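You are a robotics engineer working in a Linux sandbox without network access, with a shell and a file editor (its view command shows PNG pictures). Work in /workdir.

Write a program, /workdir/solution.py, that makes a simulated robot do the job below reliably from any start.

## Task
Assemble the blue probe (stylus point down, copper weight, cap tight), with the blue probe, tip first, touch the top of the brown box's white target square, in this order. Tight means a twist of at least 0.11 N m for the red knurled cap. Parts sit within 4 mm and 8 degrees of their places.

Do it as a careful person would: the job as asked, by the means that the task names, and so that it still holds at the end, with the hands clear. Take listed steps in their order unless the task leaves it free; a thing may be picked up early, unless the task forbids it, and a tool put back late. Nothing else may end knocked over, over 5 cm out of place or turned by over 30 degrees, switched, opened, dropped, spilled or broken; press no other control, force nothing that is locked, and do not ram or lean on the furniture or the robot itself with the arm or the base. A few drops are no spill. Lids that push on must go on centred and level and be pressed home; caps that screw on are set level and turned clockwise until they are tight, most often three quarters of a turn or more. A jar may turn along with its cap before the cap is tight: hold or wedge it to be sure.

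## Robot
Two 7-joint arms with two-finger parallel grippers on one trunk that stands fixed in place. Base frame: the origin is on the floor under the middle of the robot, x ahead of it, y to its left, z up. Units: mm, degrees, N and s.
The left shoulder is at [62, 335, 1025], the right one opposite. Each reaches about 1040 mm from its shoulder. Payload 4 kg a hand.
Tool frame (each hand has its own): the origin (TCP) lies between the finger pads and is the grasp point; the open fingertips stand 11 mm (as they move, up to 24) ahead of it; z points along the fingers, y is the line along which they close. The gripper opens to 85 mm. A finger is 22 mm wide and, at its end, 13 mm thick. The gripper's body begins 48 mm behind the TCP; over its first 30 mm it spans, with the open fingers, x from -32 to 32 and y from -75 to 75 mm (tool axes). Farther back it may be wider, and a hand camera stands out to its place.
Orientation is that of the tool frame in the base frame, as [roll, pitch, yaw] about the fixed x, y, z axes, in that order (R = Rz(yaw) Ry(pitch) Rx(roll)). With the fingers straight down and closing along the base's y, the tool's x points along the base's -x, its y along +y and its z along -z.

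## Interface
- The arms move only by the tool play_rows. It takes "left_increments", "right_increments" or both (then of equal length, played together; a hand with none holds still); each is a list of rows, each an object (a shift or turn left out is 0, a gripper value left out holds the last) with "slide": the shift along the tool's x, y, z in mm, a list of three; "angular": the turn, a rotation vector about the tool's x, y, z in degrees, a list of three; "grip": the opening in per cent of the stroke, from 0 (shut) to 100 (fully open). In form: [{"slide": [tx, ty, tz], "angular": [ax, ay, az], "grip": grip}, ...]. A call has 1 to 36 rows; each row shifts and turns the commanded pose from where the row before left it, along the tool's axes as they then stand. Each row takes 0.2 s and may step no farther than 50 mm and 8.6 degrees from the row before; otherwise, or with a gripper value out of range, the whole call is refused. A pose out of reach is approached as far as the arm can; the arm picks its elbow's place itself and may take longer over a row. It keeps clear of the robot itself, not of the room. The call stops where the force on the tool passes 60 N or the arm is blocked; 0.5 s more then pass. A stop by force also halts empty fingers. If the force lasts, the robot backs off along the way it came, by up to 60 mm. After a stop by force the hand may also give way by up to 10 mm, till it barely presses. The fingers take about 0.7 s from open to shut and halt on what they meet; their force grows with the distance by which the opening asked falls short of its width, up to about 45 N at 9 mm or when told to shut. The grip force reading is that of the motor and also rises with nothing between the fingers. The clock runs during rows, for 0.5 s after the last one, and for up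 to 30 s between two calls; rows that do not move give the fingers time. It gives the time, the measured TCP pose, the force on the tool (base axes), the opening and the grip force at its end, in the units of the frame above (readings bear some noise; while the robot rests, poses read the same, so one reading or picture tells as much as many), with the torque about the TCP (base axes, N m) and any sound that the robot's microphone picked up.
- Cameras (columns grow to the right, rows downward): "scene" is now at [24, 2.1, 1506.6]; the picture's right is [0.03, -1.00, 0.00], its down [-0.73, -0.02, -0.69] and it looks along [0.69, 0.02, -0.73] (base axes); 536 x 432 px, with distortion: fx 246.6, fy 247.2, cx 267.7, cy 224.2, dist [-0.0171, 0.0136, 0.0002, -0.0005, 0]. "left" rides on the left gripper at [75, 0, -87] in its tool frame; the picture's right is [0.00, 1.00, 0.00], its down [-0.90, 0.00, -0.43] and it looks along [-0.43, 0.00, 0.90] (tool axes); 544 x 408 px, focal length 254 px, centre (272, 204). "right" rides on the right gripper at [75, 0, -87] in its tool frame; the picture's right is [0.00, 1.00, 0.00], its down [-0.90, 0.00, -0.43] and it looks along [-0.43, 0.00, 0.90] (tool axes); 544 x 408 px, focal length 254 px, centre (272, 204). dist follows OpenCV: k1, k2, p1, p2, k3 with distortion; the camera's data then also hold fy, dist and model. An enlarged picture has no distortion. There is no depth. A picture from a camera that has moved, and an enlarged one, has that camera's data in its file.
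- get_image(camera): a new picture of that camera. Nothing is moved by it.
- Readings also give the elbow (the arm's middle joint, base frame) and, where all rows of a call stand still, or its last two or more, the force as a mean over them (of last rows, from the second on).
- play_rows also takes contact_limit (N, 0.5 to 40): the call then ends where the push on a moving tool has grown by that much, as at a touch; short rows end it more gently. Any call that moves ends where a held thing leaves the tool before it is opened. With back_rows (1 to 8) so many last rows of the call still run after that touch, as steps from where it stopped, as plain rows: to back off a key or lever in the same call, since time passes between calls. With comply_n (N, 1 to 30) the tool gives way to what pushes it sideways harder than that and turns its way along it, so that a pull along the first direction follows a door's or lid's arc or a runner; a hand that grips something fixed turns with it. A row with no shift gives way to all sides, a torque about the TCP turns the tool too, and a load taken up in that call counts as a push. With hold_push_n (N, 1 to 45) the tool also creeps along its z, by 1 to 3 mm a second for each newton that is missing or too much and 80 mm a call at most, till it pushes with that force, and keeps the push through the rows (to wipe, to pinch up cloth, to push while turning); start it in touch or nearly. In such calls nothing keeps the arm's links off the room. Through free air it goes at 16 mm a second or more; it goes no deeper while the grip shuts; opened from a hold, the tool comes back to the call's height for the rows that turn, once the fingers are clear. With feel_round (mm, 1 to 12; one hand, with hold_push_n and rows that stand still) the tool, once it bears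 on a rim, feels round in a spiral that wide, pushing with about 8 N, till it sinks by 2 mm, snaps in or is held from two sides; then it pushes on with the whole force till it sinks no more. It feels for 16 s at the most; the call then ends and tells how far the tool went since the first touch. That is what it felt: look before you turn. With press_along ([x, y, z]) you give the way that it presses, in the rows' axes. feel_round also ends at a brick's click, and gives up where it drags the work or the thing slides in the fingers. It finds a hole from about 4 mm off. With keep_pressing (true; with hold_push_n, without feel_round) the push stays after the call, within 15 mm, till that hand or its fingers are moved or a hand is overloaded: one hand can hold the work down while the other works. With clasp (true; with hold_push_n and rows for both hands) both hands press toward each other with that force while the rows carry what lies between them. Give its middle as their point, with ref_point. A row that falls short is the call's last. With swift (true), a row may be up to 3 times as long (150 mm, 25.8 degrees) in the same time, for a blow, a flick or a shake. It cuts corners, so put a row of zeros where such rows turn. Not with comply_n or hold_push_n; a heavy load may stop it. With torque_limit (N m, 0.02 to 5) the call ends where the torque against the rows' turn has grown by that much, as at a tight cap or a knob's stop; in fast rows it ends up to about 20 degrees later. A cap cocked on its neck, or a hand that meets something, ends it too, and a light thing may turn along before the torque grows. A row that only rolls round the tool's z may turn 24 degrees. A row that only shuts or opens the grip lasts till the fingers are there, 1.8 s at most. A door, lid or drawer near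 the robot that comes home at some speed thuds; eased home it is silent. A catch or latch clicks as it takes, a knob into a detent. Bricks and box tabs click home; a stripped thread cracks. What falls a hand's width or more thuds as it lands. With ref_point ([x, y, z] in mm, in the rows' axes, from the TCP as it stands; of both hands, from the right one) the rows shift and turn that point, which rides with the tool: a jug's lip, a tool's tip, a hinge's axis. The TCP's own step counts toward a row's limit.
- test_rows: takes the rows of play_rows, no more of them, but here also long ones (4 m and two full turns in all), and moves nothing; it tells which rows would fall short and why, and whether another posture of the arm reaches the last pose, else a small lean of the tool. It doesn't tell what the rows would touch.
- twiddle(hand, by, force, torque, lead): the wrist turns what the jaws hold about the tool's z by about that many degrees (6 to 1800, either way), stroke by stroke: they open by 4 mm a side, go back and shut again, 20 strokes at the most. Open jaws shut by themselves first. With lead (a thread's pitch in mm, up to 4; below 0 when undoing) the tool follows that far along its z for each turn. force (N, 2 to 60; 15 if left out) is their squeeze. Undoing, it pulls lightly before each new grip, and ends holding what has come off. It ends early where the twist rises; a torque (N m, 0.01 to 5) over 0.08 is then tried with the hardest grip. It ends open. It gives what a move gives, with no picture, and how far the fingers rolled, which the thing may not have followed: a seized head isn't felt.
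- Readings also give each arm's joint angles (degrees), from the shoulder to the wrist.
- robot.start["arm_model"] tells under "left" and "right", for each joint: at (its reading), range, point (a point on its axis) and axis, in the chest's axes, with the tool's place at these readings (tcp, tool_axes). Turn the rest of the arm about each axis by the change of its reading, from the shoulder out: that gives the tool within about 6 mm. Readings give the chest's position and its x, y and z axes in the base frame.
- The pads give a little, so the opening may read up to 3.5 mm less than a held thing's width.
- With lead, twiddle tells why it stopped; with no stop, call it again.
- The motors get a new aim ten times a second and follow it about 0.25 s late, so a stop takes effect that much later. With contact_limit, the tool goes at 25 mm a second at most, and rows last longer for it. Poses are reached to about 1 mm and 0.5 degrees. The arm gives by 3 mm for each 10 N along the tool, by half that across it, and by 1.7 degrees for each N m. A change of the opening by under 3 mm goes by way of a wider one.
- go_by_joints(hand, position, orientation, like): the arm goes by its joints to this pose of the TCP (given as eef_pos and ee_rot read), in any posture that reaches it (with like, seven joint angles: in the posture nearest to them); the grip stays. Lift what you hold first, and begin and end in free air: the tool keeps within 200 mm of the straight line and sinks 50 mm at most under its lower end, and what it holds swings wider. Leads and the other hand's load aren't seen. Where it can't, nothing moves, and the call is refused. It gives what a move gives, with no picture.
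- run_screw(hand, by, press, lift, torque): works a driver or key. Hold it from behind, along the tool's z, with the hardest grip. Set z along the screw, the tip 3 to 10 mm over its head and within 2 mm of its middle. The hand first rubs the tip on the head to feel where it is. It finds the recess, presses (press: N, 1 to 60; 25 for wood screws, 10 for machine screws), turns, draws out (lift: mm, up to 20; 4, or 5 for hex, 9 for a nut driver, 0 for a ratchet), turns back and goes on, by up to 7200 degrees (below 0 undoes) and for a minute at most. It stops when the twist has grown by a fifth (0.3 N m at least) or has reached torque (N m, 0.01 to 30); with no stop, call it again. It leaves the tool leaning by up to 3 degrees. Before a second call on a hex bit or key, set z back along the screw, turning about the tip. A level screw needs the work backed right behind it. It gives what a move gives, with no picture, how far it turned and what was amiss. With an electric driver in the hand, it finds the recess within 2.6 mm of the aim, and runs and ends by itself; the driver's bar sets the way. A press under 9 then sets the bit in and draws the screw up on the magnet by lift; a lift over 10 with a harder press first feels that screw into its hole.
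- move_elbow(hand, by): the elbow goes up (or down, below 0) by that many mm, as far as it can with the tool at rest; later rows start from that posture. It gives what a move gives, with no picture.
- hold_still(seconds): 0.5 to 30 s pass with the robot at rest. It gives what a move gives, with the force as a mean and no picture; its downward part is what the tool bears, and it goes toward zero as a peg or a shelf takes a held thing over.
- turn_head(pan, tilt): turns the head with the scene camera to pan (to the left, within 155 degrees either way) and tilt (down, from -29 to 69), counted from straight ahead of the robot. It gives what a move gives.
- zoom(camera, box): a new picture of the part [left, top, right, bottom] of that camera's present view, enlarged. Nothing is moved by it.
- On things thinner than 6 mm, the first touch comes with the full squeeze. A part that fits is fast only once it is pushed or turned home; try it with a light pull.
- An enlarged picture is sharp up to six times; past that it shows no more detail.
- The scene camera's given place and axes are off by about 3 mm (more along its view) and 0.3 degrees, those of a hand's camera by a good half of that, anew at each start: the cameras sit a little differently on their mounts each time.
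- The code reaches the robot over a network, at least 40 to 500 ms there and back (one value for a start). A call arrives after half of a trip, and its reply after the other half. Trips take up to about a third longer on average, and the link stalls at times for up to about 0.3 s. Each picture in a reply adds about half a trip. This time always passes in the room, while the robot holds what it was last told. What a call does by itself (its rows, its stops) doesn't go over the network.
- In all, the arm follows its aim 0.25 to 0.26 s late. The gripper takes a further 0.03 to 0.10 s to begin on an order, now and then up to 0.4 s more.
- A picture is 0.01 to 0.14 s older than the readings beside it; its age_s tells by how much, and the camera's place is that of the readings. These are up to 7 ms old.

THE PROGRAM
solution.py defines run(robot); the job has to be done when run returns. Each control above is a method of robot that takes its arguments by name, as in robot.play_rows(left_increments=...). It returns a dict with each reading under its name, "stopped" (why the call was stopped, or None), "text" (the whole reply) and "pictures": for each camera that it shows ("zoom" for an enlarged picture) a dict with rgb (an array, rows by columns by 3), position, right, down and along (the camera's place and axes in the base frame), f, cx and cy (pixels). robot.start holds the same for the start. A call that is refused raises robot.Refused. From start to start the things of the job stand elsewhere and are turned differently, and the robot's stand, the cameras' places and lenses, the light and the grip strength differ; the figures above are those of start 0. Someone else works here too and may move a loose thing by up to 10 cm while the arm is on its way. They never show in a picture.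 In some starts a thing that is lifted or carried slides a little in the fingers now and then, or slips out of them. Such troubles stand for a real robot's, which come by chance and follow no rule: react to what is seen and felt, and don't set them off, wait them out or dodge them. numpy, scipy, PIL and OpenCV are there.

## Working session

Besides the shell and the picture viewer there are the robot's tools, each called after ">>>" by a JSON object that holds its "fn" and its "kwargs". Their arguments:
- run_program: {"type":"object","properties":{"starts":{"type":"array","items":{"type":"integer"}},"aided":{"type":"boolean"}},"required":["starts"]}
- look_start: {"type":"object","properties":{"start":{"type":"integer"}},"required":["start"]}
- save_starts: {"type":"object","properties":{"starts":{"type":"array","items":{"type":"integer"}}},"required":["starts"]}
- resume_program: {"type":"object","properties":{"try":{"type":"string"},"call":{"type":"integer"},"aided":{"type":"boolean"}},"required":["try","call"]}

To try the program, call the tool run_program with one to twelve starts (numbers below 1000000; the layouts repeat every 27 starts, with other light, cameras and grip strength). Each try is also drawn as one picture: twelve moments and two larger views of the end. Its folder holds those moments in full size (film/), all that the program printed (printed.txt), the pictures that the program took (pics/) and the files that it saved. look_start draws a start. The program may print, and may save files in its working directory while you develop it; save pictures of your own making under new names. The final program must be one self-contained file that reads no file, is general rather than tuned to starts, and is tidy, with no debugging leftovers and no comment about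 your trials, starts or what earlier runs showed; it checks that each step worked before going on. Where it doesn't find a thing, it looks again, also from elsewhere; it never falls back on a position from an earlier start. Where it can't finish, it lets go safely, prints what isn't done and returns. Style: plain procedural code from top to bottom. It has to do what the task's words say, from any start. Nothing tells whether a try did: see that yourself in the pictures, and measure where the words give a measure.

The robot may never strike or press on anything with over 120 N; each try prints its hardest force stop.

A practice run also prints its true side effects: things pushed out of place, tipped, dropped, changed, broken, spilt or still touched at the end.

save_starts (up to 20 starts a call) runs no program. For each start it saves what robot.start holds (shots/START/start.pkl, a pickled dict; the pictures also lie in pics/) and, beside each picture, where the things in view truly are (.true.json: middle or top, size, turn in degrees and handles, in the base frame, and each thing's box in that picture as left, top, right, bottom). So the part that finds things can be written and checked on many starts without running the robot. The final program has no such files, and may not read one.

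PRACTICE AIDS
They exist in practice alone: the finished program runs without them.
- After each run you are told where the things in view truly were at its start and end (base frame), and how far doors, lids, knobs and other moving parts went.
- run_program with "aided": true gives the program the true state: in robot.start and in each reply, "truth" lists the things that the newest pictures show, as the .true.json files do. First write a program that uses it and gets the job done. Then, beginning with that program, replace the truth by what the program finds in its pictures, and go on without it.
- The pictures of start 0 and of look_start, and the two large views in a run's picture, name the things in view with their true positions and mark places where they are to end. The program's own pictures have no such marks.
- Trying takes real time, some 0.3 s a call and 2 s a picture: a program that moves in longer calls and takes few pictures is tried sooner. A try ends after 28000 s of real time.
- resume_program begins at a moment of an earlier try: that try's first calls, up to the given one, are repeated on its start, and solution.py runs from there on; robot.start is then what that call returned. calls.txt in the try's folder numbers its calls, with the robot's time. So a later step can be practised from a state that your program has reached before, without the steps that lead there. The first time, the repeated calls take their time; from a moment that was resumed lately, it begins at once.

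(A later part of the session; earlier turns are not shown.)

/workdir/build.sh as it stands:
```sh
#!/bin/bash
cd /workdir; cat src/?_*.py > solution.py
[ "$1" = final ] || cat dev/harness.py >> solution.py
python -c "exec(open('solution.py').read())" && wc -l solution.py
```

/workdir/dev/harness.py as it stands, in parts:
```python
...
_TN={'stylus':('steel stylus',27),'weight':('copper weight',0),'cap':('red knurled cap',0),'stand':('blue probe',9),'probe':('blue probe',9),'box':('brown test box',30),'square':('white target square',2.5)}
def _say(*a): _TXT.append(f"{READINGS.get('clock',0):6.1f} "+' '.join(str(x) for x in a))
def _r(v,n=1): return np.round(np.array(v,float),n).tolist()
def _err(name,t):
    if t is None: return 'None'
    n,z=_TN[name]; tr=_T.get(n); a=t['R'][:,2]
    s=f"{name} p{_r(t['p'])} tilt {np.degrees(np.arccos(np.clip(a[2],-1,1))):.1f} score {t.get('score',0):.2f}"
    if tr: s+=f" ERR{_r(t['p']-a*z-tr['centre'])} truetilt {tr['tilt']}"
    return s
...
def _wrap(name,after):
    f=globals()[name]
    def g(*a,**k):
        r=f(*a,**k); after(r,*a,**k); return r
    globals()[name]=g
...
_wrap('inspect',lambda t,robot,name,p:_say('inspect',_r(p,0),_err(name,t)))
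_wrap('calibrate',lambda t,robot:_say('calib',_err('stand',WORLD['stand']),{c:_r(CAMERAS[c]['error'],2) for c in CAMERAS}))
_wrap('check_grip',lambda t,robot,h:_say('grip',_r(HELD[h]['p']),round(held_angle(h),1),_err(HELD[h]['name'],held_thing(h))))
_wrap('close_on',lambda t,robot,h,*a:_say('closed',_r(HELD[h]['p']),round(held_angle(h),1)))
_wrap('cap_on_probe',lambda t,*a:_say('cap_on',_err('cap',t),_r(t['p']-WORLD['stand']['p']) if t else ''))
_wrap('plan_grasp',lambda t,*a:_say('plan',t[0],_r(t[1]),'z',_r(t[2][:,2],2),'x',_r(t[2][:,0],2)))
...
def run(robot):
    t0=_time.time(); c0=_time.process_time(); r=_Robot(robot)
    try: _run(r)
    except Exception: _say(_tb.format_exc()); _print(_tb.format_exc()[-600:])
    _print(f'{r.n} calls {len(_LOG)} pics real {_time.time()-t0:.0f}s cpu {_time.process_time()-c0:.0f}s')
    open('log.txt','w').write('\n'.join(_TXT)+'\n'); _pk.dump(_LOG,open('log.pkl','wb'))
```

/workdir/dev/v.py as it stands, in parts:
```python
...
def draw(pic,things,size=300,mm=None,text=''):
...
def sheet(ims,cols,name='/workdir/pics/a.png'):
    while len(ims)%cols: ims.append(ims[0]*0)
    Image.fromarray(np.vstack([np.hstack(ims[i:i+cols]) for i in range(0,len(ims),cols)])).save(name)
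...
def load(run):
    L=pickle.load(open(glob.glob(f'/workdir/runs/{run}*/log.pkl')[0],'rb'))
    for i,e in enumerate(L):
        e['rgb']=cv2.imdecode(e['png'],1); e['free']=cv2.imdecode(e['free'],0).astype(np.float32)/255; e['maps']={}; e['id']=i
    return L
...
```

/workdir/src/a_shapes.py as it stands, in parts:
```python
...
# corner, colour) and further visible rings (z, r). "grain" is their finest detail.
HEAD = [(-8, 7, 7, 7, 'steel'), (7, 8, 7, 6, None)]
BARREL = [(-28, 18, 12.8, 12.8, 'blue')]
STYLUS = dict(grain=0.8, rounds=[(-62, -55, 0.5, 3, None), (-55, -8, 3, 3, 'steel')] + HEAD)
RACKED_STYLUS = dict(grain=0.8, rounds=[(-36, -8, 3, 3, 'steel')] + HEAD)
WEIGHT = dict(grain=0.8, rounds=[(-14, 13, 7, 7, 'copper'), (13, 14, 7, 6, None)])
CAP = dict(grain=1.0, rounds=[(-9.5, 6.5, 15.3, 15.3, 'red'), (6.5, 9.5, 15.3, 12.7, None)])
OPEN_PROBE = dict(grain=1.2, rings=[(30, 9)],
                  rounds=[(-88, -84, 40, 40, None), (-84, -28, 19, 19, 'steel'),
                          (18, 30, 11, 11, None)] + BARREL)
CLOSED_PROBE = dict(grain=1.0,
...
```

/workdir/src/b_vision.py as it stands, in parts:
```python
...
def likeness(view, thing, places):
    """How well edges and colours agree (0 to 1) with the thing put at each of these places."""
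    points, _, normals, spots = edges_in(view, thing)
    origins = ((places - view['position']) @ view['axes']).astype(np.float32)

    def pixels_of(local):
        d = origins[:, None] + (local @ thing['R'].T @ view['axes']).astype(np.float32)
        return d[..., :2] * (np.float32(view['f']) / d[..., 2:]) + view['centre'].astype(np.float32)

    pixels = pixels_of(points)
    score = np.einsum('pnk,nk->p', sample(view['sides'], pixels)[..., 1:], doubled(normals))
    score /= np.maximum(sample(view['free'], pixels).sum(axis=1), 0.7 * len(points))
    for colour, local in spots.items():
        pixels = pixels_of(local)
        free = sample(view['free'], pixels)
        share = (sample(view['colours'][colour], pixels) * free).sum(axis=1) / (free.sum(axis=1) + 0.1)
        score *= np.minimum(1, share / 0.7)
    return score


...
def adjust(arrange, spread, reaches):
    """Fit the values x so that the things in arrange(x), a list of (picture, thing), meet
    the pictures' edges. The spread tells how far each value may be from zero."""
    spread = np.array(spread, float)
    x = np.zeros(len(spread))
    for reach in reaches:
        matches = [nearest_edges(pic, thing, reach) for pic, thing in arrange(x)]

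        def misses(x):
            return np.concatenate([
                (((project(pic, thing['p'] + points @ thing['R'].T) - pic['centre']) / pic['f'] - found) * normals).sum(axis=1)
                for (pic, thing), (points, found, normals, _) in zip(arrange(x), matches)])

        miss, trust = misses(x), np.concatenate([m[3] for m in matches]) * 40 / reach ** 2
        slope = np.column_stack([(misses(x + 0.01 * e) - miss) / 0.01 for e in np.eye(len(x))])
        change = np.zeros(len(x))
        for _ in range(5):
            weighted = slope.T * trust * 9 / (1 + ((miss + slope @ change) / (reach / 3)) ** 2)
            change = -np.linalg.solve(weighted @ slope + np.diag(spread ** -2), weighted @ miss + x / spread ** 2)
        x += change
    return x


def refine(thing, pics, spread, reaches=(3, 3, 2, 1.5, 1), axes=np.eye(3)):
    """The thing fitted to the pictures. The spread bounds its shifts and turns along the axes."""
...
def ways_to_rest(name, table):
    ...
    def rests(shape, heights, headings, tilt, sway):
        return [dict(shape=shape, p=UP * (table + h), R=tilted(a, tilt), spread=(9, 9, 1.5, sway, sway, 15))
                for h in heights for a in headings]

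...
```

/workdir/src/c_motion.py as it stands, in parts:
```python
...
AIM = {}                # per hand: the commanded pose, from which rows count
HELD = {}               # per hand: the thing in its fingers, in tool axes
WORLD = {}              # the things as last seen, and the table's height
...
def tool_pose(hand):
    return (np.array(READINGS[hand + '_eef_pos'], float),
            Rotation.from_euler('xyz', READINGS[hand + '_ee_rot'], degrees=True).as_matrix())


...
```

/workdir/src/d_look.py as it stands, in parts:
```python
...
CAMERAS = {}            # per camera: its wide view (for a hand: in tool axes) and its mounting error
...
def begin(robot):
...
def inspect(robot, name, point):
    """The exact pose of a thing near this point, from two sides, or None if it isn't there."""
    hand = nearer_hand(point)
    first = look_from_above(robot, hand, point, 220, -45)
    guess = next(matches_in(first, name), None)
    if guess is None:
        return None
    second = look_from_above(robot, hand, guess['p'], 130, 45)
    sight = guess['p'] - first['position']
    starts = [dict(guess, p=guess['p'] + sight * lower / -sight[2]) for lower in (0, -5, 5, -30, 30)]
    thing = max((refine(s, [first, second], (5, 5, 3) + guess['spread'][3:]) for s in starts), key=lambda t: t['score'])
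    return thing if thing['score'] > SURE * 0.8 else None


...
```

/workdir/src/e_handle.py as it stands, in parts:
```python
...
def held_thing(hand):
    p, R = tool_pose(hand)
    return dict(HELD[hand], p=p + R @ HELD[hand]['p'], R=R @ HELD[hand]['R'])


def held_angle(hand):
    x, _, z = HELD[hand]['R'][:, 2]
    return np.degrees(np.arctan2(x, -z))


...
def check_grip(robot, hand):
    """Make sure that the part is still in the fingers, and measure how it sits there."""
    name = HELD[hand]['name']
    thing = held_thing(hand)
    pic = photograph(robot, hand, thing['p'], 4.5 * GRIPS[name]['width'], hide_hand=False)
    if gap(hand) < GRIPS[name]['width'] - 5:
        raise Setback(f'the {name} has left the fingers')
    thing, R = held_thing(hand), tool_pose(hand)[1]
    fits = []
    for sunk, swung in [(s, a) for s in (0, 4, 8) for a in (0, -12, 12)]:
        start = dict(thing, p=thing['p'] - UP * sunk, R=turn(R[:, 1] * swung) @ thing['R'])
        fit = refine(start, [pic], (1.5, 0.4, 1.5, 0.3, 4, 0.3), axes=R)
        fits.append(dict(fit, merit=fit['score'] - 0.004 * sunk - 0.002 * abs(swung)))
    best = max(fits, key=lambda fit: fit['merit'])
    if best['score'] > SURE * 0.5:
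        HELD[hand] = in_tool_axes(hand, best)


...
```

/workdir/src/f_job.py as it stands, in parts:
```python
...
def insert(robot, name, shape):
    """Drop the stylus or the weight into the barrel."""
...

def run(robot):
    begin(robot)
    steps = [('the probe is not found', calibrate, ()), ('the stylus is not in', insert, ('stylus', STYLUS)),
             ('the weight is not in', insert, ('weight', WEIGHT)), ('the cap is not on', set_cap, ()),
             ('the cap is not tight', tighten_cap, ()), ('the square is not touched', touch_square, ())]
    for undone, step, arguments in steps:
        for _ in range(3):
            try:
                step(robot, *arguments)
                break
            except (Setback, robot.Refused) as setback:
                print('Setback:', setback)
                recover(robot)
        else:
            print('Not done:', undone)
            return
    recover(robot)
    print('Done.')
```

View /workdir/pics/a.png

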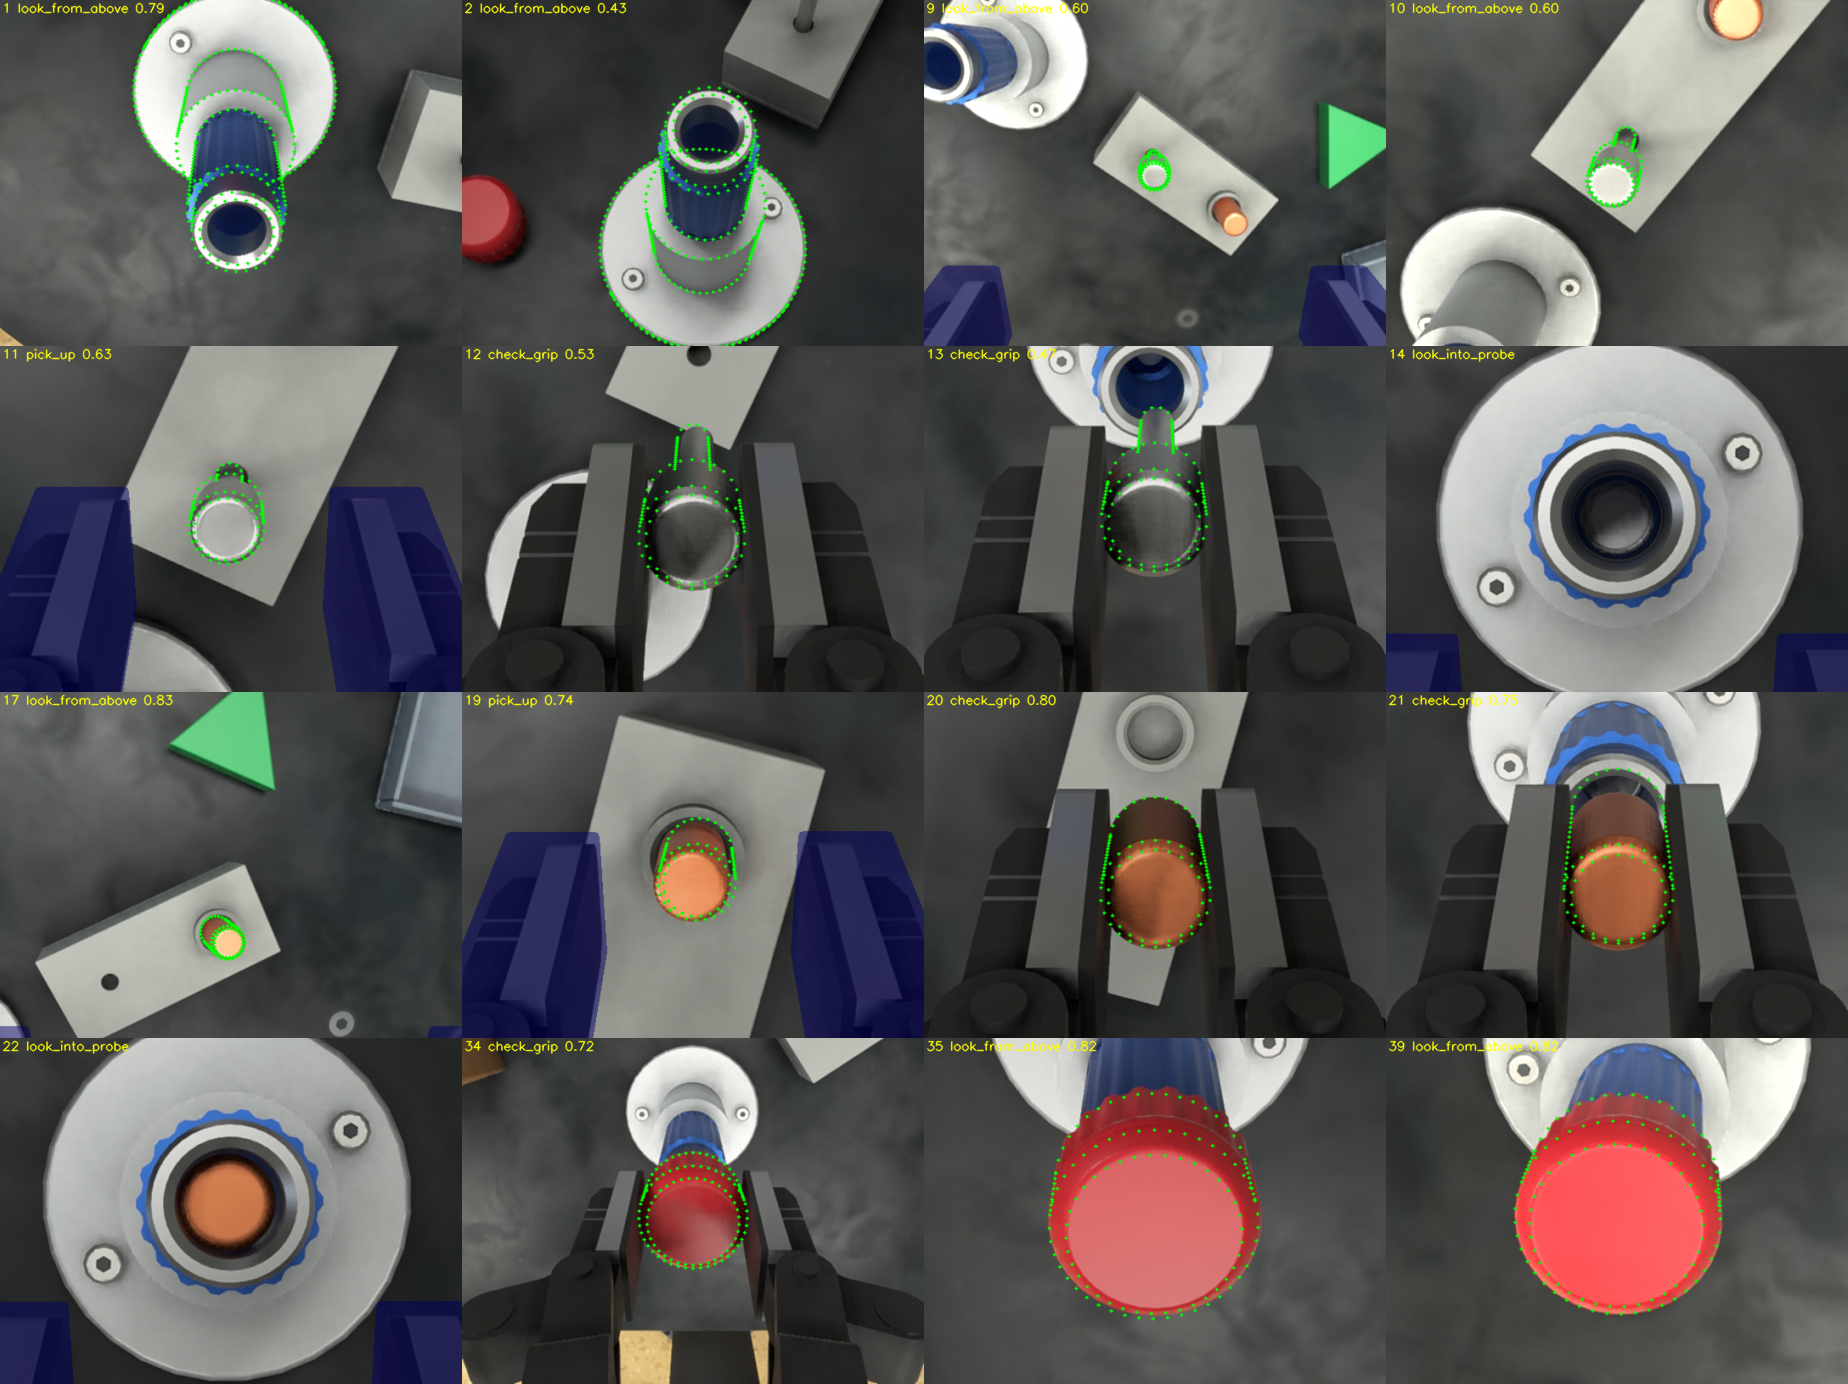

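```bash
cd /workdir; cat > dev/t2.py <<'E'
exec(open('/workdir/dev/v.py').read())
L=load('013'); ims=[]
def rings(e,p,R,rs,mm=26):
    t=dict(shape=dict(grain=0.5,rings=rs,rounds=[]),p=np.array(p,float),R=R)
    e=dict(e,rgb=(255*(e['rgb']/255.)**0.7).astype(np.uint8))
    return draw(e,[t],size=460,mm=mm,text=str(e['id'])+str(rs))
for i in (11,): ims.append(rings(L[i],sorted(L[i]['fits'],key=lambda t:-t['score'])[0]['p'],np.eye(3),[(8,7),(-8,7)],30))
for i in (12,13):
    e=L[i]; p,R=e['tool']['left']; h=L[12]['held']['left']; ims.append(rings(e,p+R@h['p'],R@h['R'],[(8,7),(-8,7),(-55,3)],34))
ims.append(rings(L[14],[609.7,39.5,872],np.eye(3),[(8,7),(46,9),(46,11)],30))
ims.append(rings(L[19],[693,-74.6,844],np.eye(3),[(14,7),(-14,7)],30))
for i in (20,21):
    e=L[i]; p,R=e['tool']['left']; h=L[20]['held']['left']; ims.append(rings(e,p+R@(h['p']+[0,0,-2]),R@h['R'],[(14,7),(-14,7)],34))
ims.append(rings(L[22],[609.7,39.5,894],np.eye(3),[(14,7),(24,9),(24,11)],30))
ims.append(rings(L[32],[745.3,141,809],np.eye(3),[(9.5,12.5),(-9.5,15.5)],45))
ims.append(rings(L[35],[610,39.6,921],np.eye(3),[(9.5,12.5),(-9.5,15.5)],45))
ims.append(rings(L[39],[610,39.6,916],np.eye(3),[(9.5,12.5),(-9.5,15.5)],45))
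e=L[45]; ims.append(draw(e,sorted(e['fits'],key=lambda t:-t['score'])[:1],size=460))
sheet(ims,4)
E
python dev/t2.py
```

```text
(no output)
```

View /workdir/pics/a.png

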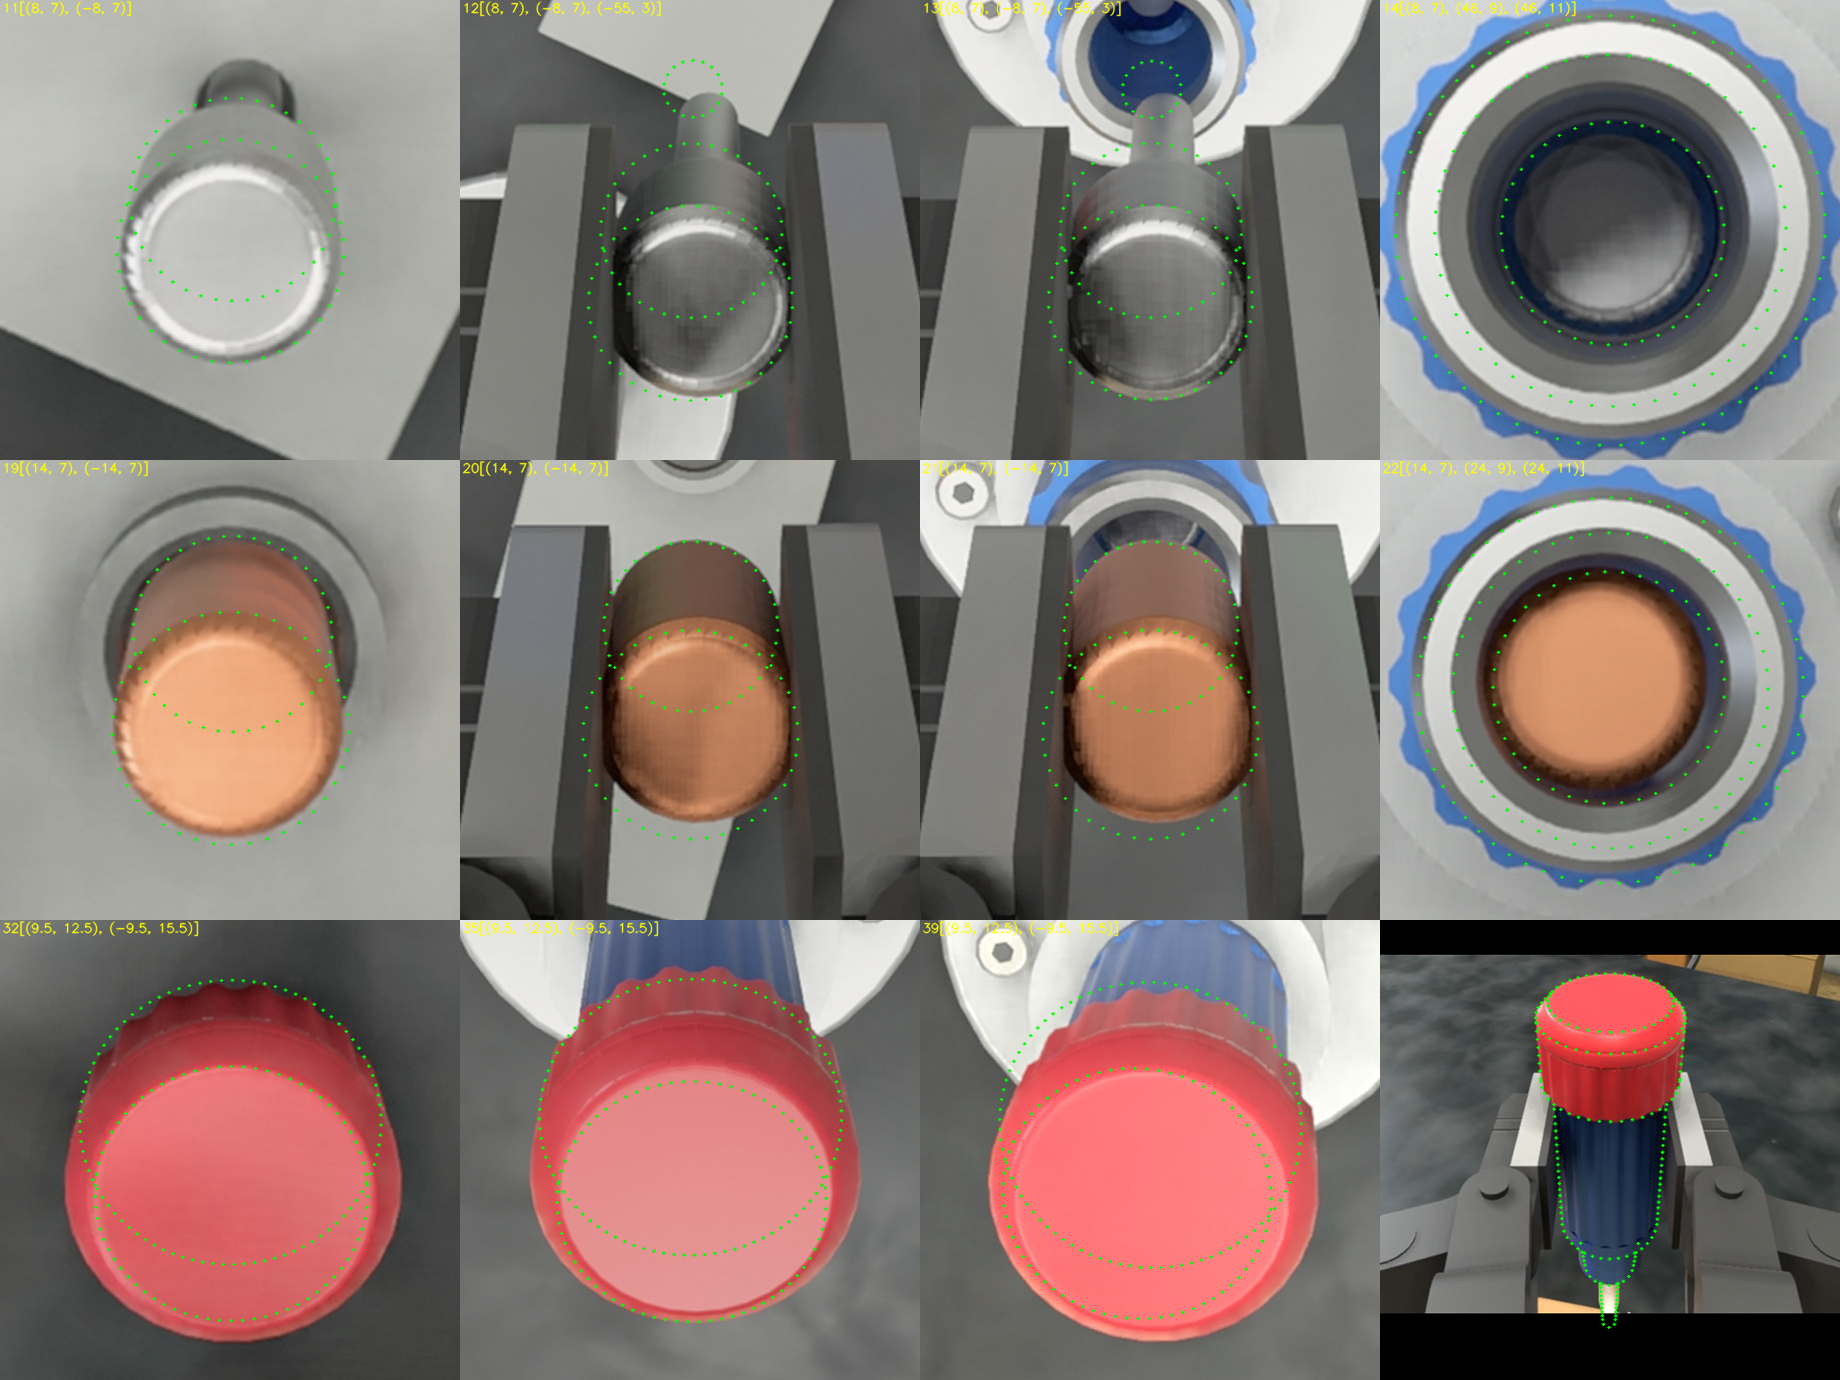

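```bash
cd /workdir; python - <<'E'
import re
def sub(f,a,b):
    s=open(f).read(); assert a in s,(f,a); open(f,'w').write(s.replace(a,b))
A,B,C,D,E_,F=['src/'+x for x in ('a_shapes.py','b_vision.py','c_motion.py','d_look.py','e_handle.py','f_job.py')]
sub(A,"HEAD = [(-8, 7, 7, 7, 'steel'), (7, 8, 7, 6, None)]","HEAD = [(-8, 7, 6.6, 6.6, 'steel'), (7, 8, 6.6, 5.6, None)]")
sub(A,"[(-14, 13, 7, 7, 'copper'), (13, 14, 7, 6, None)]","[(-14, -13, 5.7, 6.7, None), (-13, 13, 6.7, 6.7, 'copper'), (13, 14, 6.7, 5.7, None)]")
sub(A,"rings=[(30, 9)]","rings=[(30, 8.8)]")
sub(A,"(18, 30, 11, 11, None)]","(18, 29.2, 11.7, 11.7, None), (29.2, 30, 11.7, 10.9, None)]")
sub(B,"* 40 / reach ** 2","* 70 / reach ** 2")
sub(B,"trust * 9 / (1","trust / (1")
sub(B,"share / 0.7","share / 0.55")
sub(B,"spread=(9, 9, 1.5, sway, sway, 15)","spread=(9, 9, 0.5, sway, sway, 15)")
sub(D,"(5, 5, 3) + guess","(5, 5, 2) + guess")
sub(E_,"""        fit = refine(start, [pic], (1.5, 0.4, 1.5, 0.3, 4, 0.3), axes=R)
        fits.append(dict(fit, merit=fit['score'] - 0.004 * sunk - 0.002 * abs(swung)))""",
"""        fit = refine(start, [pic], (1, 0.4, 1, 0.5, 3, 0.5), (2, 2, 1.5, 1, 1), axes=R)
        fits.append(dict(fit, merit=fit['score'] - 0.01 * sunk - 0.007 * abs(swung)))""")
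sub(F,"""def run(robot):
    begin(robot)
    steps = [('the probe is not found', calibrate, ()), ('the stylus is not in', insert, ('stylus', STYLUS)),
             ('the weight is not in', insert, ('weight', WEIGHT)), ('the cap is not on', set_cap, ()),
             ('the cap is not tight', tighten_cap, ()), ('the square is not touched', touch_square, ())]
    for undone, step, arguments in steps:
        for _ in range(3):
            try:
                step(robot, *arguments)""","""def insert_stylus(robot):
    insert(robot, 'stylus', STYLUS)


def insert_weight(robot):
    insert(robot, 'weight', WEIGHT)


STEPS = [(calibrate, 'find the probe'), (insert_stylus, 'put the stylus in'), (insert_weight, 'put the weight in'),
         (set_cap, 'set the cap on'), (tighten_cap, 'tighten the cap'), (touch_square, 'touch the white square')]


def run(robot):
    begin(robot)
    for step, undone in STEPS:
        for _ in range(3):
            try:
                step(robot)""")
H='dev/harness.py'
sub(H,"_wrap('calibrate',lambda t,robot:_say('calib',_err('stand',WORLD['stand']),{c:_r(CAMERAS[c]['error'],2) for c in CAMERAS}))\n","""def _inhand(h):
    n,z=_TN[HELD[h]['name']]; tr=_T.get(n); p,R=tool_pose(h)
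    return f"true_inhand{_r((tr['centre']+held_thing(h)['R'][:,2]*z-p)@R)}" if tr else ''
_STATES={}
def _step(f):
    def g(robot):
        st=(dict(AIM),dict(HELD),{k:v for k,v in WORLD.items() if k not in('survey','heights')},{c:dict(v,rgb=np.zeros(v['rgb'].shape[:2]+(0,))) for c,v in CAMERAS.items()})
        _STATES[robot.n]=(f.__name__,_pk.dumps(st)); _say('=== STEP',f.__name__,'after call',robot.n)
        r=f(robot)
        if f.__name__=='calibrate': _say('calib',_err('stand',WORLD['stand']),{c:_r(CAMERAS[c]['error'],2) for c in CAMERAS})
        return r
    g.__name__=f.__name__; return g
STEPS[:]=[(_step(f),t) for f,t in STEPS]
def _resume(name,state,until=None):
    b=begin
    def again(robot):
        b(robot); a,h,w,c=_pk.loads(state); AIM.update(a); HELD.update(h); WORLD.update(w); CAMERAS.update(c)
    globals()['begin']=again
    names=[f.__name__ for f,_ in STEPS]; STEPS[:]=STEPS[names.index(name):names.index(until)+1 if until else None]
""")
sub(H,"_err(HELD[h]['name'],held_thing(h))))","_inhand(h),_err(HELD[h]['name'],held_thing(h))))")
sub(H,"_r(HELD[h]['p']),round(held_angle(h),1)))\n_wrap('cap","_r(HELD[h]['p']),round(held_angle(h),1),_inhand(h)))\n_wrap('cap")
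sub(H,"_pk.dump(_LOG,open('log.pkl','wb'))","_pk.dump(_LOG,open('log.pkl','wb')); _pk.dump(_STATES,open('states.pkl','wb'))")
E
cat > dev/brief.sh <<'E'
#!/bin/bash
# brief.sh run-glob [pattern]
for d in /workdir/runs/$1*; do echo "--- $d"; grep -v '#[0-9]* \(play\|hold\|test\|go_b\)' $d/log.txt | grep -v ' pic \|spot \|STEP' | sed 's/, /,/g' | grep "${2:-.}" | cut -c1-${3:-200}; done
E
chmod +x dev/brief.sh; ./build.sh
```

```text
1089 solution.py
```

>>> {"fn": "run_program", "kwargs": {"starts": [1,2,5,10], "aided": true}}

```text
start 1: the program ran to its end; ended at 544 s after 254 calls; force stops 0; side effects: none; picture: runs/014_start1/film.png
truly, at the start (base frame, mm): steel stylus middle [547.0, 30.0, 839.0], turned -119.0 degrees; copper weight middle [521.0, -16.0, 844.0], turned -119.0 degrees; red knurled cap middle [758.0, 77.0, 809.0], turned 33.0 degrees; blue probe middle [636.0, 57.0, 879.0], turned -135.0 degrees; white target square middle [727.0, 188.0, 866.0], turned -140.0 degrees; grey stylus rack middle [534.0, 7.0, 818.0], turned -119.0 degrees; red test square middle [569.0, -293.0, 809.0], turned -37.0 degrees; green test triangle middle [682.0, -135.0, 807.0], turned -25.0 degrees; grey sample tray middle [619.0, -301.0, 810.0], turned -45.0 degrees; blue test disc middle [668.0, -308.0, 810.0], turned -45.0 degrees; brass test cylinder middle [764.0, -156.0, 820.0], turned -45.0 degrees; aluminium gauge cube middle [742.0, -233.0, 815.0], turned -57.0 degrees; green target square middle [727.0, 214.0, 862.0], turned -144.0 degrees; blue target square middle [735.0, 152.0, 862.0], turned -136.0 degrees
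truly, at the end (base frame, mm): steel stylus middle [636.0, 56.0, 845.0], turned -151.0 degrees; copper weight middle [636.0, 56.0, 894.0], turned -62.0 degrees; red knurled cap middle [636.0, 56.0, 916.0], turned 60.0 degrees; blue probe middle [636.0, 56.0, 879.0], turned -156.0 degrees; white target square middle [727.0, 188.0, 866.0], turned -140.0 degrees
truly, parts that move: blue camera button slides from 0 (shut) to 4 (open) mm: -0 at the start, -0 to -0 on the way, -0 at the end; green start button slides from 0 (shut) to 4 (open) mm: -0 at the start, -0 to -0 on the way, -0 at the end
544s Done.
254 calls 46 pics real 681s cpu 23s

start 2: the program ran to its end; ended at 48 s after 23 calls; force stops 0; side effects: none; picture: runs/014_start2/film.png
truly, at the start (base frame, mm): steel stylus middle [342.0, 331.0, 839.0], turned -73.0 degrees; copper weight middle [358.0, 280.0, 844.0], turned -73.0 degrees; red knurled cap middle [501.0, 245.0, 809.0], turned 49.0 degrees; blue probe middle [368.0, 424.0, 879.0], turned -45.0 degrees; white target square middle [366.0, 555.0, 862.0], turned 98.0 degrees; green target square middle [269.0, 582.0, 862.0], turned -40.0 degrees; blue target square middle [327.0, 603.0, 862.0], turned -33.0 degrees; brown test box middle [316.0, 578.0, 830.0], turned -32.0 degrees; grey stylus rack middle [350.0, 305.0, 818.0], turned -73.0 degrees; green test triangle middle [559.0, 470.0, 807.0], turned 65.0 degrees; brass test cylinder middle [580.0, 551.0, 820.0], turned 45.0 degrees
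truly, at the end (base frame, mm): steel stylus middle [342.0, 331.0, 839.0], turned -73.0 degrees; copper weight middle [358.0, 280.0, 844.0], turned -73.0 degrees; red knurled cap middle [501.0, 245.0, 809.0], turned 49.0 degrees; blue probe middle [368.0, 424.0, 879.0], turned -45.0 degrees; white target square middle [366.0, 555.0, 862.0], turned 98.0 degrees; green target square middle [269.0, 582.0, 862.0], turned -40.0 degrees; blue target square middle [327.0, 603.0, 862.0], turned -33.0 degrees; brown test box middle [316.0, 578.0, 830.0], turned -32.0 degrees; grey stylus rack middle [350.0, 305.0, 818.0], turned -73.0 degrees
truly, parts that move: blue camera button slides from 0 (shut) to 4 (open) mm: -0 at the start, -0 to -0 on the way, -0 at the end
22s Setback: the left hand cannot reach there
33s Setback: the left hand cannot reach there
44s Setback: the left hand cannot reach there
48s Not done: find the probe
23 calls 6 pics real 44s cpu 1s

start 5: the program ran to its end; ended at 392 s after 230 calls; force stops 0; side effects: none; picture: runs/014_start5/film.png
truly, at the start (base frame, mm): steel stylus middle [537.0, -32.0, 839.0], turned -125.0 degrees; copper weight middle [507.0, -76.0, 844.0], turned -125.0 degrees; red knurled cap middle [637.0, -76.0, 809.0], turned 45.0 degrees; blue probe middle [560.0, 40.0, 879.0], turned -90.0 degrees; white target square middle [629.0, 237.0, 865.0], turned -67.0 degrees; grey stylus rack middle [521.0, -55.0, 818.0], turned -125.0 degrees; green test triangle middle [727.0, -63.0, 807.0], turned 20.0 degrees
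truly, at the end (base frame, mm): steel stylus middle [560.0, 40.0, 845.0], turned -71.0 degrees; copper weight middle [560.0, 40.0, 894.0], turned -62.0 degrees; red knurled cap middle [675.0, -141.0, 809.0], turned 33.0 degrees; blue probe middle [560.0, 40.0, 879.0], turned -90.0 degrees; white target square middle [629.0, 237.0, 865.0], turned -67.0 degrees
truly, parts that move: blue camera button slides from 0 (shut) to 4 (open) mm: -0 at the start, -0 to -0 on the way, -0 at the end; green start button slides from 0 (shut) to 4 (open) mm: -0 at the start, -0 to -0 on the way, -0 at the end; white reset button slides from 0 (shut) to 4 (open) mm: -0 at the start, -0 to -0 on the way, -0 at the end; black direction switch turns from 0 (shut) to 90 (open) degrees: 90 at the start, 90 to 90 on the way, 90 at the end; red power switch turns from 0 (shut) to 90 (open) degrees: 90 at the start, 90 to 90 on the way, 90 at the end; black stop button slides from 0 (shut) to 4 (open) mm: -0 at the start, -0 to -0 on the way, -0 at the end
236s Setback: the cap is no longer where it was
296s Setback: the cap does not go in
372s Setback: the cap does not go in
392s Not done: set the cap on
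230 calls 42 pics real 373s cpu 20s

start 10: the program ran to its end; ended at 281 s after 153 calls; force stops 0; side effects: none; picture: runs/014_start10/film.png
truly, at the start (base frame, mm): steel stylus middle [716.0, -51.0, 839.0], turned -12.0 degrees; copper weight middle [733.0, -132.0, 807.0], turned -21.0 degrees; red knurled cap middle [578.0, 23.0, 809.0], turned 72.0 degrees; blue probe middle [651.0, 71.0, 879.0], turned -45.0 degrees; white target square middle [521.0, 257.0, 866.0], turned 130.0 degrees; green target square middle [506.0, 244.0, 862.0], turned -63.0 degrees; blue target square middle [568.0, 242.0, 862.0], turned -55.0 degrees; brown test box middle [548.0, 222.0, 830.0], turned -54.0 degrees; grey stylus rack middle [742.0, -56.0, 818.0], turned -12.0 degrees
truly, at the end (base frame, mm): steel stylus middle [650.0, 70.0, 845.0], turned -6.0 degrees; copper weight middle [801.0, -103.0, 807.0], turned 89.0 degrees; red knurled cap middle [578.0, 23.0, 809.0], turned 72.0 degrees; blue probe middle [651.0, 70.0, 879.0], turned -45.0 degrees; white target square middle [521.0, 257.0, 866.0], turned 130.0 degrees
truly, parts that move: blue camera button slides from 0 (shut) to 4 (open) mm: -0 at the start, -0 to -0 on the way, -0 at the end
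169s Setback: it found no way there; nothing moved
216s Setback: the weight is no longer where it was
267s Setback: the right hand was stopped on its way down
281s Not done: put the weight in
153 calls 31 pics real 253s cpu 16s
```

```bash
cd /workdir; dev/brief.sh 014
```

```text
--- /workdir/runs/014_start1
  65.8 calib stand p[636.6,57.6,888.4] tilt 0.0 score 0.76 ERR[0.6,0.6,0.4] truetilt 0 {'scene': [-2.59,1.68,-1.93,0.0,0.0,0.0],'right': [-0.53,1.12,0.57,-0.09,-0.0,0.01],'left': [1.25,1.03,-0.98,-0.0
  89.9 inspect [547.0,32.0,866.0] stylus p[547.2,31.5,862.9] tilt 0.9 score 0.64 ERR[-0.1,1.2,-3.1] truetilt 2
  89.9 plan left [542.6,35.4,884.4] z [0.26,-0.22,-0.94] x [0.72,-0.6,0.34]
 103.2 closed [-2.1,-0.0,23.5] 20.0 true_inhand[-0.6,0.9,20.7]
 108.0 grip [-4.0,-0.1,27.0] 20.4 true_inhand[-1.2,-0.0,23.0] stylus p[546.2,29.7,1011.3] tilt 0.4 score 0.48 ERR[-0.9,0.9,-4.7] truetilt 0
 112.6 grip [-5.9,-0.2,30.4] 20.3 true_inhand[-1.1,0.5,22.2] stylus p[635.9,58.5,991.6] tilt 0.1 score 0.40 ERR[-1.1,1.5,-9.4] truetilt 1
 146.6 inspect [546.0,-15.0,814.0] weight p[521.5,-14.0,843.9] tilt 0.2 score 0.89 ERR[0.5,1.0,-0.1] truetilt 0
 146.6 plan left [522.5,-8.1,866.5] z [-0.06,-0.34,-0.94] x [-0.16,-0.93,0.34]
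 170.4 closed [-1.9,-0.0,23.8] 20.2 true_inhand[-2.6,-0.4,23.5]
 174.6 grip [-2.1,-0.1,23.8] 20.3 true_inhand[-2.3,0.6,23.4] weight p[523.6,-16.4,966.7] tilt 0.2 score 0.68 ERR[0.6,-0.4,-0.3] truetilt 0
 181.1 grip [-2.0,-0.3,23.8] 20.1 true_inhand[-2.4,0.5,23.1] weight p[637.9,57.4,946.5] tilt 0.3 score 0.59 ERR[0.9,0.4,-0.5] truetilt 1
 219.8 inspect [760.0,79.0,810.0] cap p[759.0,78.1,810.3] tilt 0.2 score 0.89 ERR[1.0,1.1,1.3] truetilt 0
 219.8 plan left [757.7,79.7,828.5] z [0.11,-0.13,-0.98] x [0.63,-0.75,0.17]
 245.7 closed [-1.0,0.0,18.2] 9.9 true_inhand[-1.5,0.0,18.4]
 250.3 grip [-1.3,-0.2,18.1] 10.2 true_inhand[-2.6,-0.4,18.9] cap p[762.4,75.0,966.1] tilt 11.7 score 0.67 ERR[0.4,-1.0,1.1] truetilt 12
 256.1 grip [-1.0,-0.4,18.5] 10.5 true_inhand[-2.0,-0.0,18.5] cap p[636.9,57.4,940.2] tilt 0.7 score 0.69 ERR[0.9,0.4,0.2] truetilt 0
 275.6 cap_on cap p[635.8,57.9,919.0] tilt 0.2 score 0.80 ERR[-0.2,0.9,-1.0] truetilt 0 [-0.8,0.3,30.6]
 299.1 closed [-3.4,0.0,12.5] 85.0 true_inhand[-3.9,0.2,11.7]
 374.1    #180 twid l [636.1,57.1,935.8] [-180.0,0.0,160.0] F[-0.2,-0.3,-0.3] gap 45.5 j[12,54,-37,47,29,84,161] ['fingers rolled: 890.0','strokes: 6']
 411.5    #181 twid l [635.8,56.8,935.1] [180.0,-0.0,-44.0] F[0.0,0.1,-0.5] gap 45.5 j[22,50,-6,48,4,80,17] ['fingers rolled: 193.0','strokes: 4','stopped: the twist at the wrist rose to the torque as
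 444.0 cap_on cap p[636.1,57.8,918.1] tilt 0.3 score 0.86 ERR[0.1,0.8,2.1] truetilt 0 [-0.5,0.2,29.7]
 465.6 inspect [728.0,188.0,866.0] square p[727.0,188.6,866.0] tilt 3.8 score 0.81 ERR[-0.2,0.7,-2.5] truetilt 14
 488.0 closed [-2.4,-0.0,12.6] 85.1 true_inhand[-2.9,-0.1,11.9]
 493.0 grip [-2.1,0.0,12.5] 84.2 true_inhand[-3.2,0.0,11.5] probe p[635.7,55.8,1051.0] tilt 0.8 score 0.61 ERR[0.7,0.9,1.0] truetilt 0
 499.6 grip [-2.1,-0.1,12.5] 83.8 true_inhand[-3.4,0.1,11.3] probe p[726.1,187.6,964.2] tilt 0.5 score 0.57 ERR[1.2,0.6,1.2] truetilt 1
 511.2 grip [-1.9,-0.1,12.4] 83.8 true_inhand[-3.0,-0.3,11.9] probe p[725.6,188.1,1051.0] tilt 0.2 score 0.57 ERR[0.6,0.1,1.0] truetilt 1
 518.5 grip [-1.7,-0.1,12.2] 83.6 true_inhand[-3.0,0.2,10.9] probe p[635.9,57.2,948.1] tilt 0.4 score 0.61 ERR[0.9,1.1,1.1] truetilt 1
 543.8 PRINT Done.
--- /workdir/runs/014_start10
  61.6 calib stand p[651.0,71.1,888.7] tilt 0.0 score 0.87 ERR[-0.0,0.1,0.7] truetilt 0 {'scene': [0.32,-5.09,3.77,0.0,0.0,0.0],'right': [0.11,0.35,-1.55,-0.0,-0.01,0.01],'left': [-0.52,0.73,-0.5,-0.0
  84.7 inspect [714.0,-49.0,867.0] stylus p[715.8,-49.9,866.9] tilt 1.1 score 0.71 ERR[0.2,0.7,0.9] truetilt 2
  84.7 plan left [710.7,-46.9,888.4] z [0.3,-0.17,-0.94] x [0.81,-0.47,0.34]
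 107.3 closed [-2.2,-0.0,23.3] 19.0 true_inhand[-2.5,-0.4,24.2]
 111.3 grip [-4.1,-0.2,26.8] 19.2 true_inhand[-2.7,-0.8,24.5] stylus p[716.6,-51.9,1013.1] tilt 6.8 score 0.67 ERR[-0.6,-0.4,-2.7] truetilt 8
 115.6 grip [-4.4,-0.2,26.6] 19.0 true_inhand[-2.9,-0.1,24.2] stylus p[651.3,71.1,995.2] tilt 0.4 score 0.51 ERR[-0.6,0.3,-2.8] truetilt 1
 145.8 inspect [732.0,-130.0,808.0] weight p[733.6,-130.8,807.9] tilt 88.9 score 0.68 ERR[0.6,1.2,0.9] truetilt 90
 145.8 plan right [729.0,-142.5,826.5] z [0.07,0.18,-0.98] x [-0.35,-0.92,-0.19]
 162.4 closed [-8.8,-0.0,20.0] 80.3 true_inhand[-7.6,0.5,20.7]
 166.8 grip [-8.7,0.1,20.0] 79.6 true_inhand[-7.4,-0.2,20.9] weight p[734.1,-129.8,972.2] tilt 93.8 score 0.74 ERR[0.1,1.2,1.2] truetilt 87
 168.6 #99 REFUSED go_by_joints it found no way there; nothing moved
 168.6 PRINT Setback: it found no way there; nothing moved
 203.5 inspect [732.0,-129.0,808.0] weight p[733.7,-130.3,808.0] tilt 89.4 score 0.70 ERR[0.7,0.7,1.0] truetilt 90
 203.5 plan right [729.3,-141.9,826.7] z [0.07,0.17,-0.98] x [-0.35,-0.92,-0.18]
 216.0 PRINT Setback: the weight is no longer where it was
 242.4 inspect [766.0,-97.0,838.0] weight p[800.9,-102.3,807.7] tilt 88.9 score 0.68 ERR[-0.1,0.7,0.7] truetilt 90
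 242.4 plan right [788.3,-101.9,826.3] z [0.19,-0.01,-0.98] x [-0.98,0.03,-0.19]
 266.7 PRINT Setback: the right hand was stopped on its way down
 280.6 PRINT Not done: put the weight in
--- /workdir/runs/014_start2
  22.2 PRINT Setback: the left hand cannot reach there
  33.0 PRINT Setback: the left hand cannot reach there
  43.6 PRINT Setback: the left hand cannot reach there
  48.3 PRINT Not done: find the probe
--- /workdir/runs/014_start5
  63.9 calib stand p[559.9,39.8,887.4] tilt 0.0 score 0.88 ERR[-0.1,-0.2,-0.6] truetilt 0 {'scene': [2.0,1.01,-0.1,0.0,0.0,0.0],'right': [1.36,-0.02,0.24,-0.02,0.08,-0.02],'left': [-0.5,0.39,-1.99,-0.
  87.2 inspect [538.0,-32.0,865.0] stylus p[536.1,-32.1,865.5] tilt 2.2 score 0.65 ERR[-0.9,-1.2,-0.5] truetilt 2
  87.2 plan left [537.1,-26.2,887.0] z [-0.06,-0.34,-0.94] x [-0.16,-0.93,0.34]
 110.1 closed [-1.0,0.0,22.0] 17.9 true_inhand[-0.8,1.5,21.5]
 114.5 grip [-1.2,0.0,22.0] 18.7 true_inhand[-0.8,0.9,21.5] stylus p[535.9,-34.2,1015.4] tilt 1.4 score 0.28 ERR[0.9,0.1,-0.6] truetilt 2
 121.0 grip [-2.9,0.3,25.6] 19.2 true_inhand[-0.8,-0.2,22.3] stylus p[560.2,40.0,989.3] tilt 0.4 score 0.52 ERR[-1.0,0.1,-3.7] truetilt 1
 155.5 inspect [529.0,-81.0,813.0] weight p[505.4,-76.4,842.7] tilt 0.3 score 0.86 ERR[-0.6,-0.4,-1.3] truetilt 0
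 155.5 plan left [506.4,-70.5,865.3] z [-0.06,-0.34,-0.94] x [-0.16,-0.93,0.34]
 180.2 closed [-2.7,-0.0,23.6] 19.6 true_inhand[-2.1,0.1,22.4]
 184.6 grip [-3.1,0.1,23.4] 20.1 true_inhand[-2.7,-0.0,22.3] weight p[501.9,-78.0,964.9] tilt 0.3 score 0.68 ERR[-0.1,-0.0,-1.1] truetilt 1
 190.9 grip [-2.8,0.1,23.5] 20.1 true_inhand[-2.7,-0.2,22.3] weight p[560.1,39.5,943.9] tilt 0.1 score 0.53 ERR[0.1,-0.5,-1.1] truetilt 1
 223.8 inspect [610.0,-72.0,839.0] cap p[636.0,-75.8,809.7] tilt 0.1 score 0.88 ERR[-1.0,0.2,0.7] truetilt 0
 223.8 plan right [636.0,-75.8,826.9] z [0.0,0.0,-1.0] x [0.94,0.34,0.0]
 235.6 PRINT Setback: the cap is no longer where it was
 260.0 inspect [649.0,-130.0,839.0] cap p[676.3,-136.7,810.0] tilt 0.0 score 0.87 ERR[-0.7,-0.7,1.0] truetilt 0
 260.0 plan right [676.3,-136.7,827.3] z [0.0,0.0,-1.0] x [0.94,0.34,0.0]
 276.9 closed [-0.2,0.0,15.0] 0.0 true_inhand[1.5,-0.3,15.1]
 281.7 grip [-0.5,-0.1,14.5] -0.3 true_inhand[1.4,-0.4,15.4] cap p[676.3,-137.0,966.8] tilt 3.6 score 0.70 ERR[-1.7,-1.0,0.8] truetilt 3
 287.7 grip [-0.4,-0.0,14.2] -0.4 true_inhand[1.8,-0.7,15.7] cap p[559.9,39.3,937.5] tilt 0.2 score 0.71 ERR[-2.1,-0.7,1.5] truetilt 0
 296.4 PRINT Setback: the cap does not go in
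 332.3 inspect [650.0,-131.0,839.0] cap p[677.6,-136.9,809.6] tilt 0.0 score 0.88 ERR[-0.4,0.1,0.6] truetilt 0
 332.3 plan right [677.6,-136.9,826.8] z [0.0,0.0,-1.0] x [0.94,0.34,0.0]
 350.4 closed [0.8,0.0,15.9] -0.1 true_inhand[2.3,0.5,15.5]
 355.8 grip [0.1,-0.0,15.1] -0.6 true_inhand[2.4,0.4,15.7] cap p[675.7,-137.4,966.5] tilt 3.6 score 0.71 ERR[-2.3,-0.4,0.5] truetilt 3
 361.8 grip [0.0,0.1,15.1] -0.1 true_inhand[2.4,-0.0,12.2] cap p[558.6,40.3,938.1] tilt 0.4 score 0.41 ERR[-2.4,0.3,-2.9] truetilt 1
 372.1 PRINT Setback: the cap does not go in
 392.3 PRINT Not done: set the cap on
```

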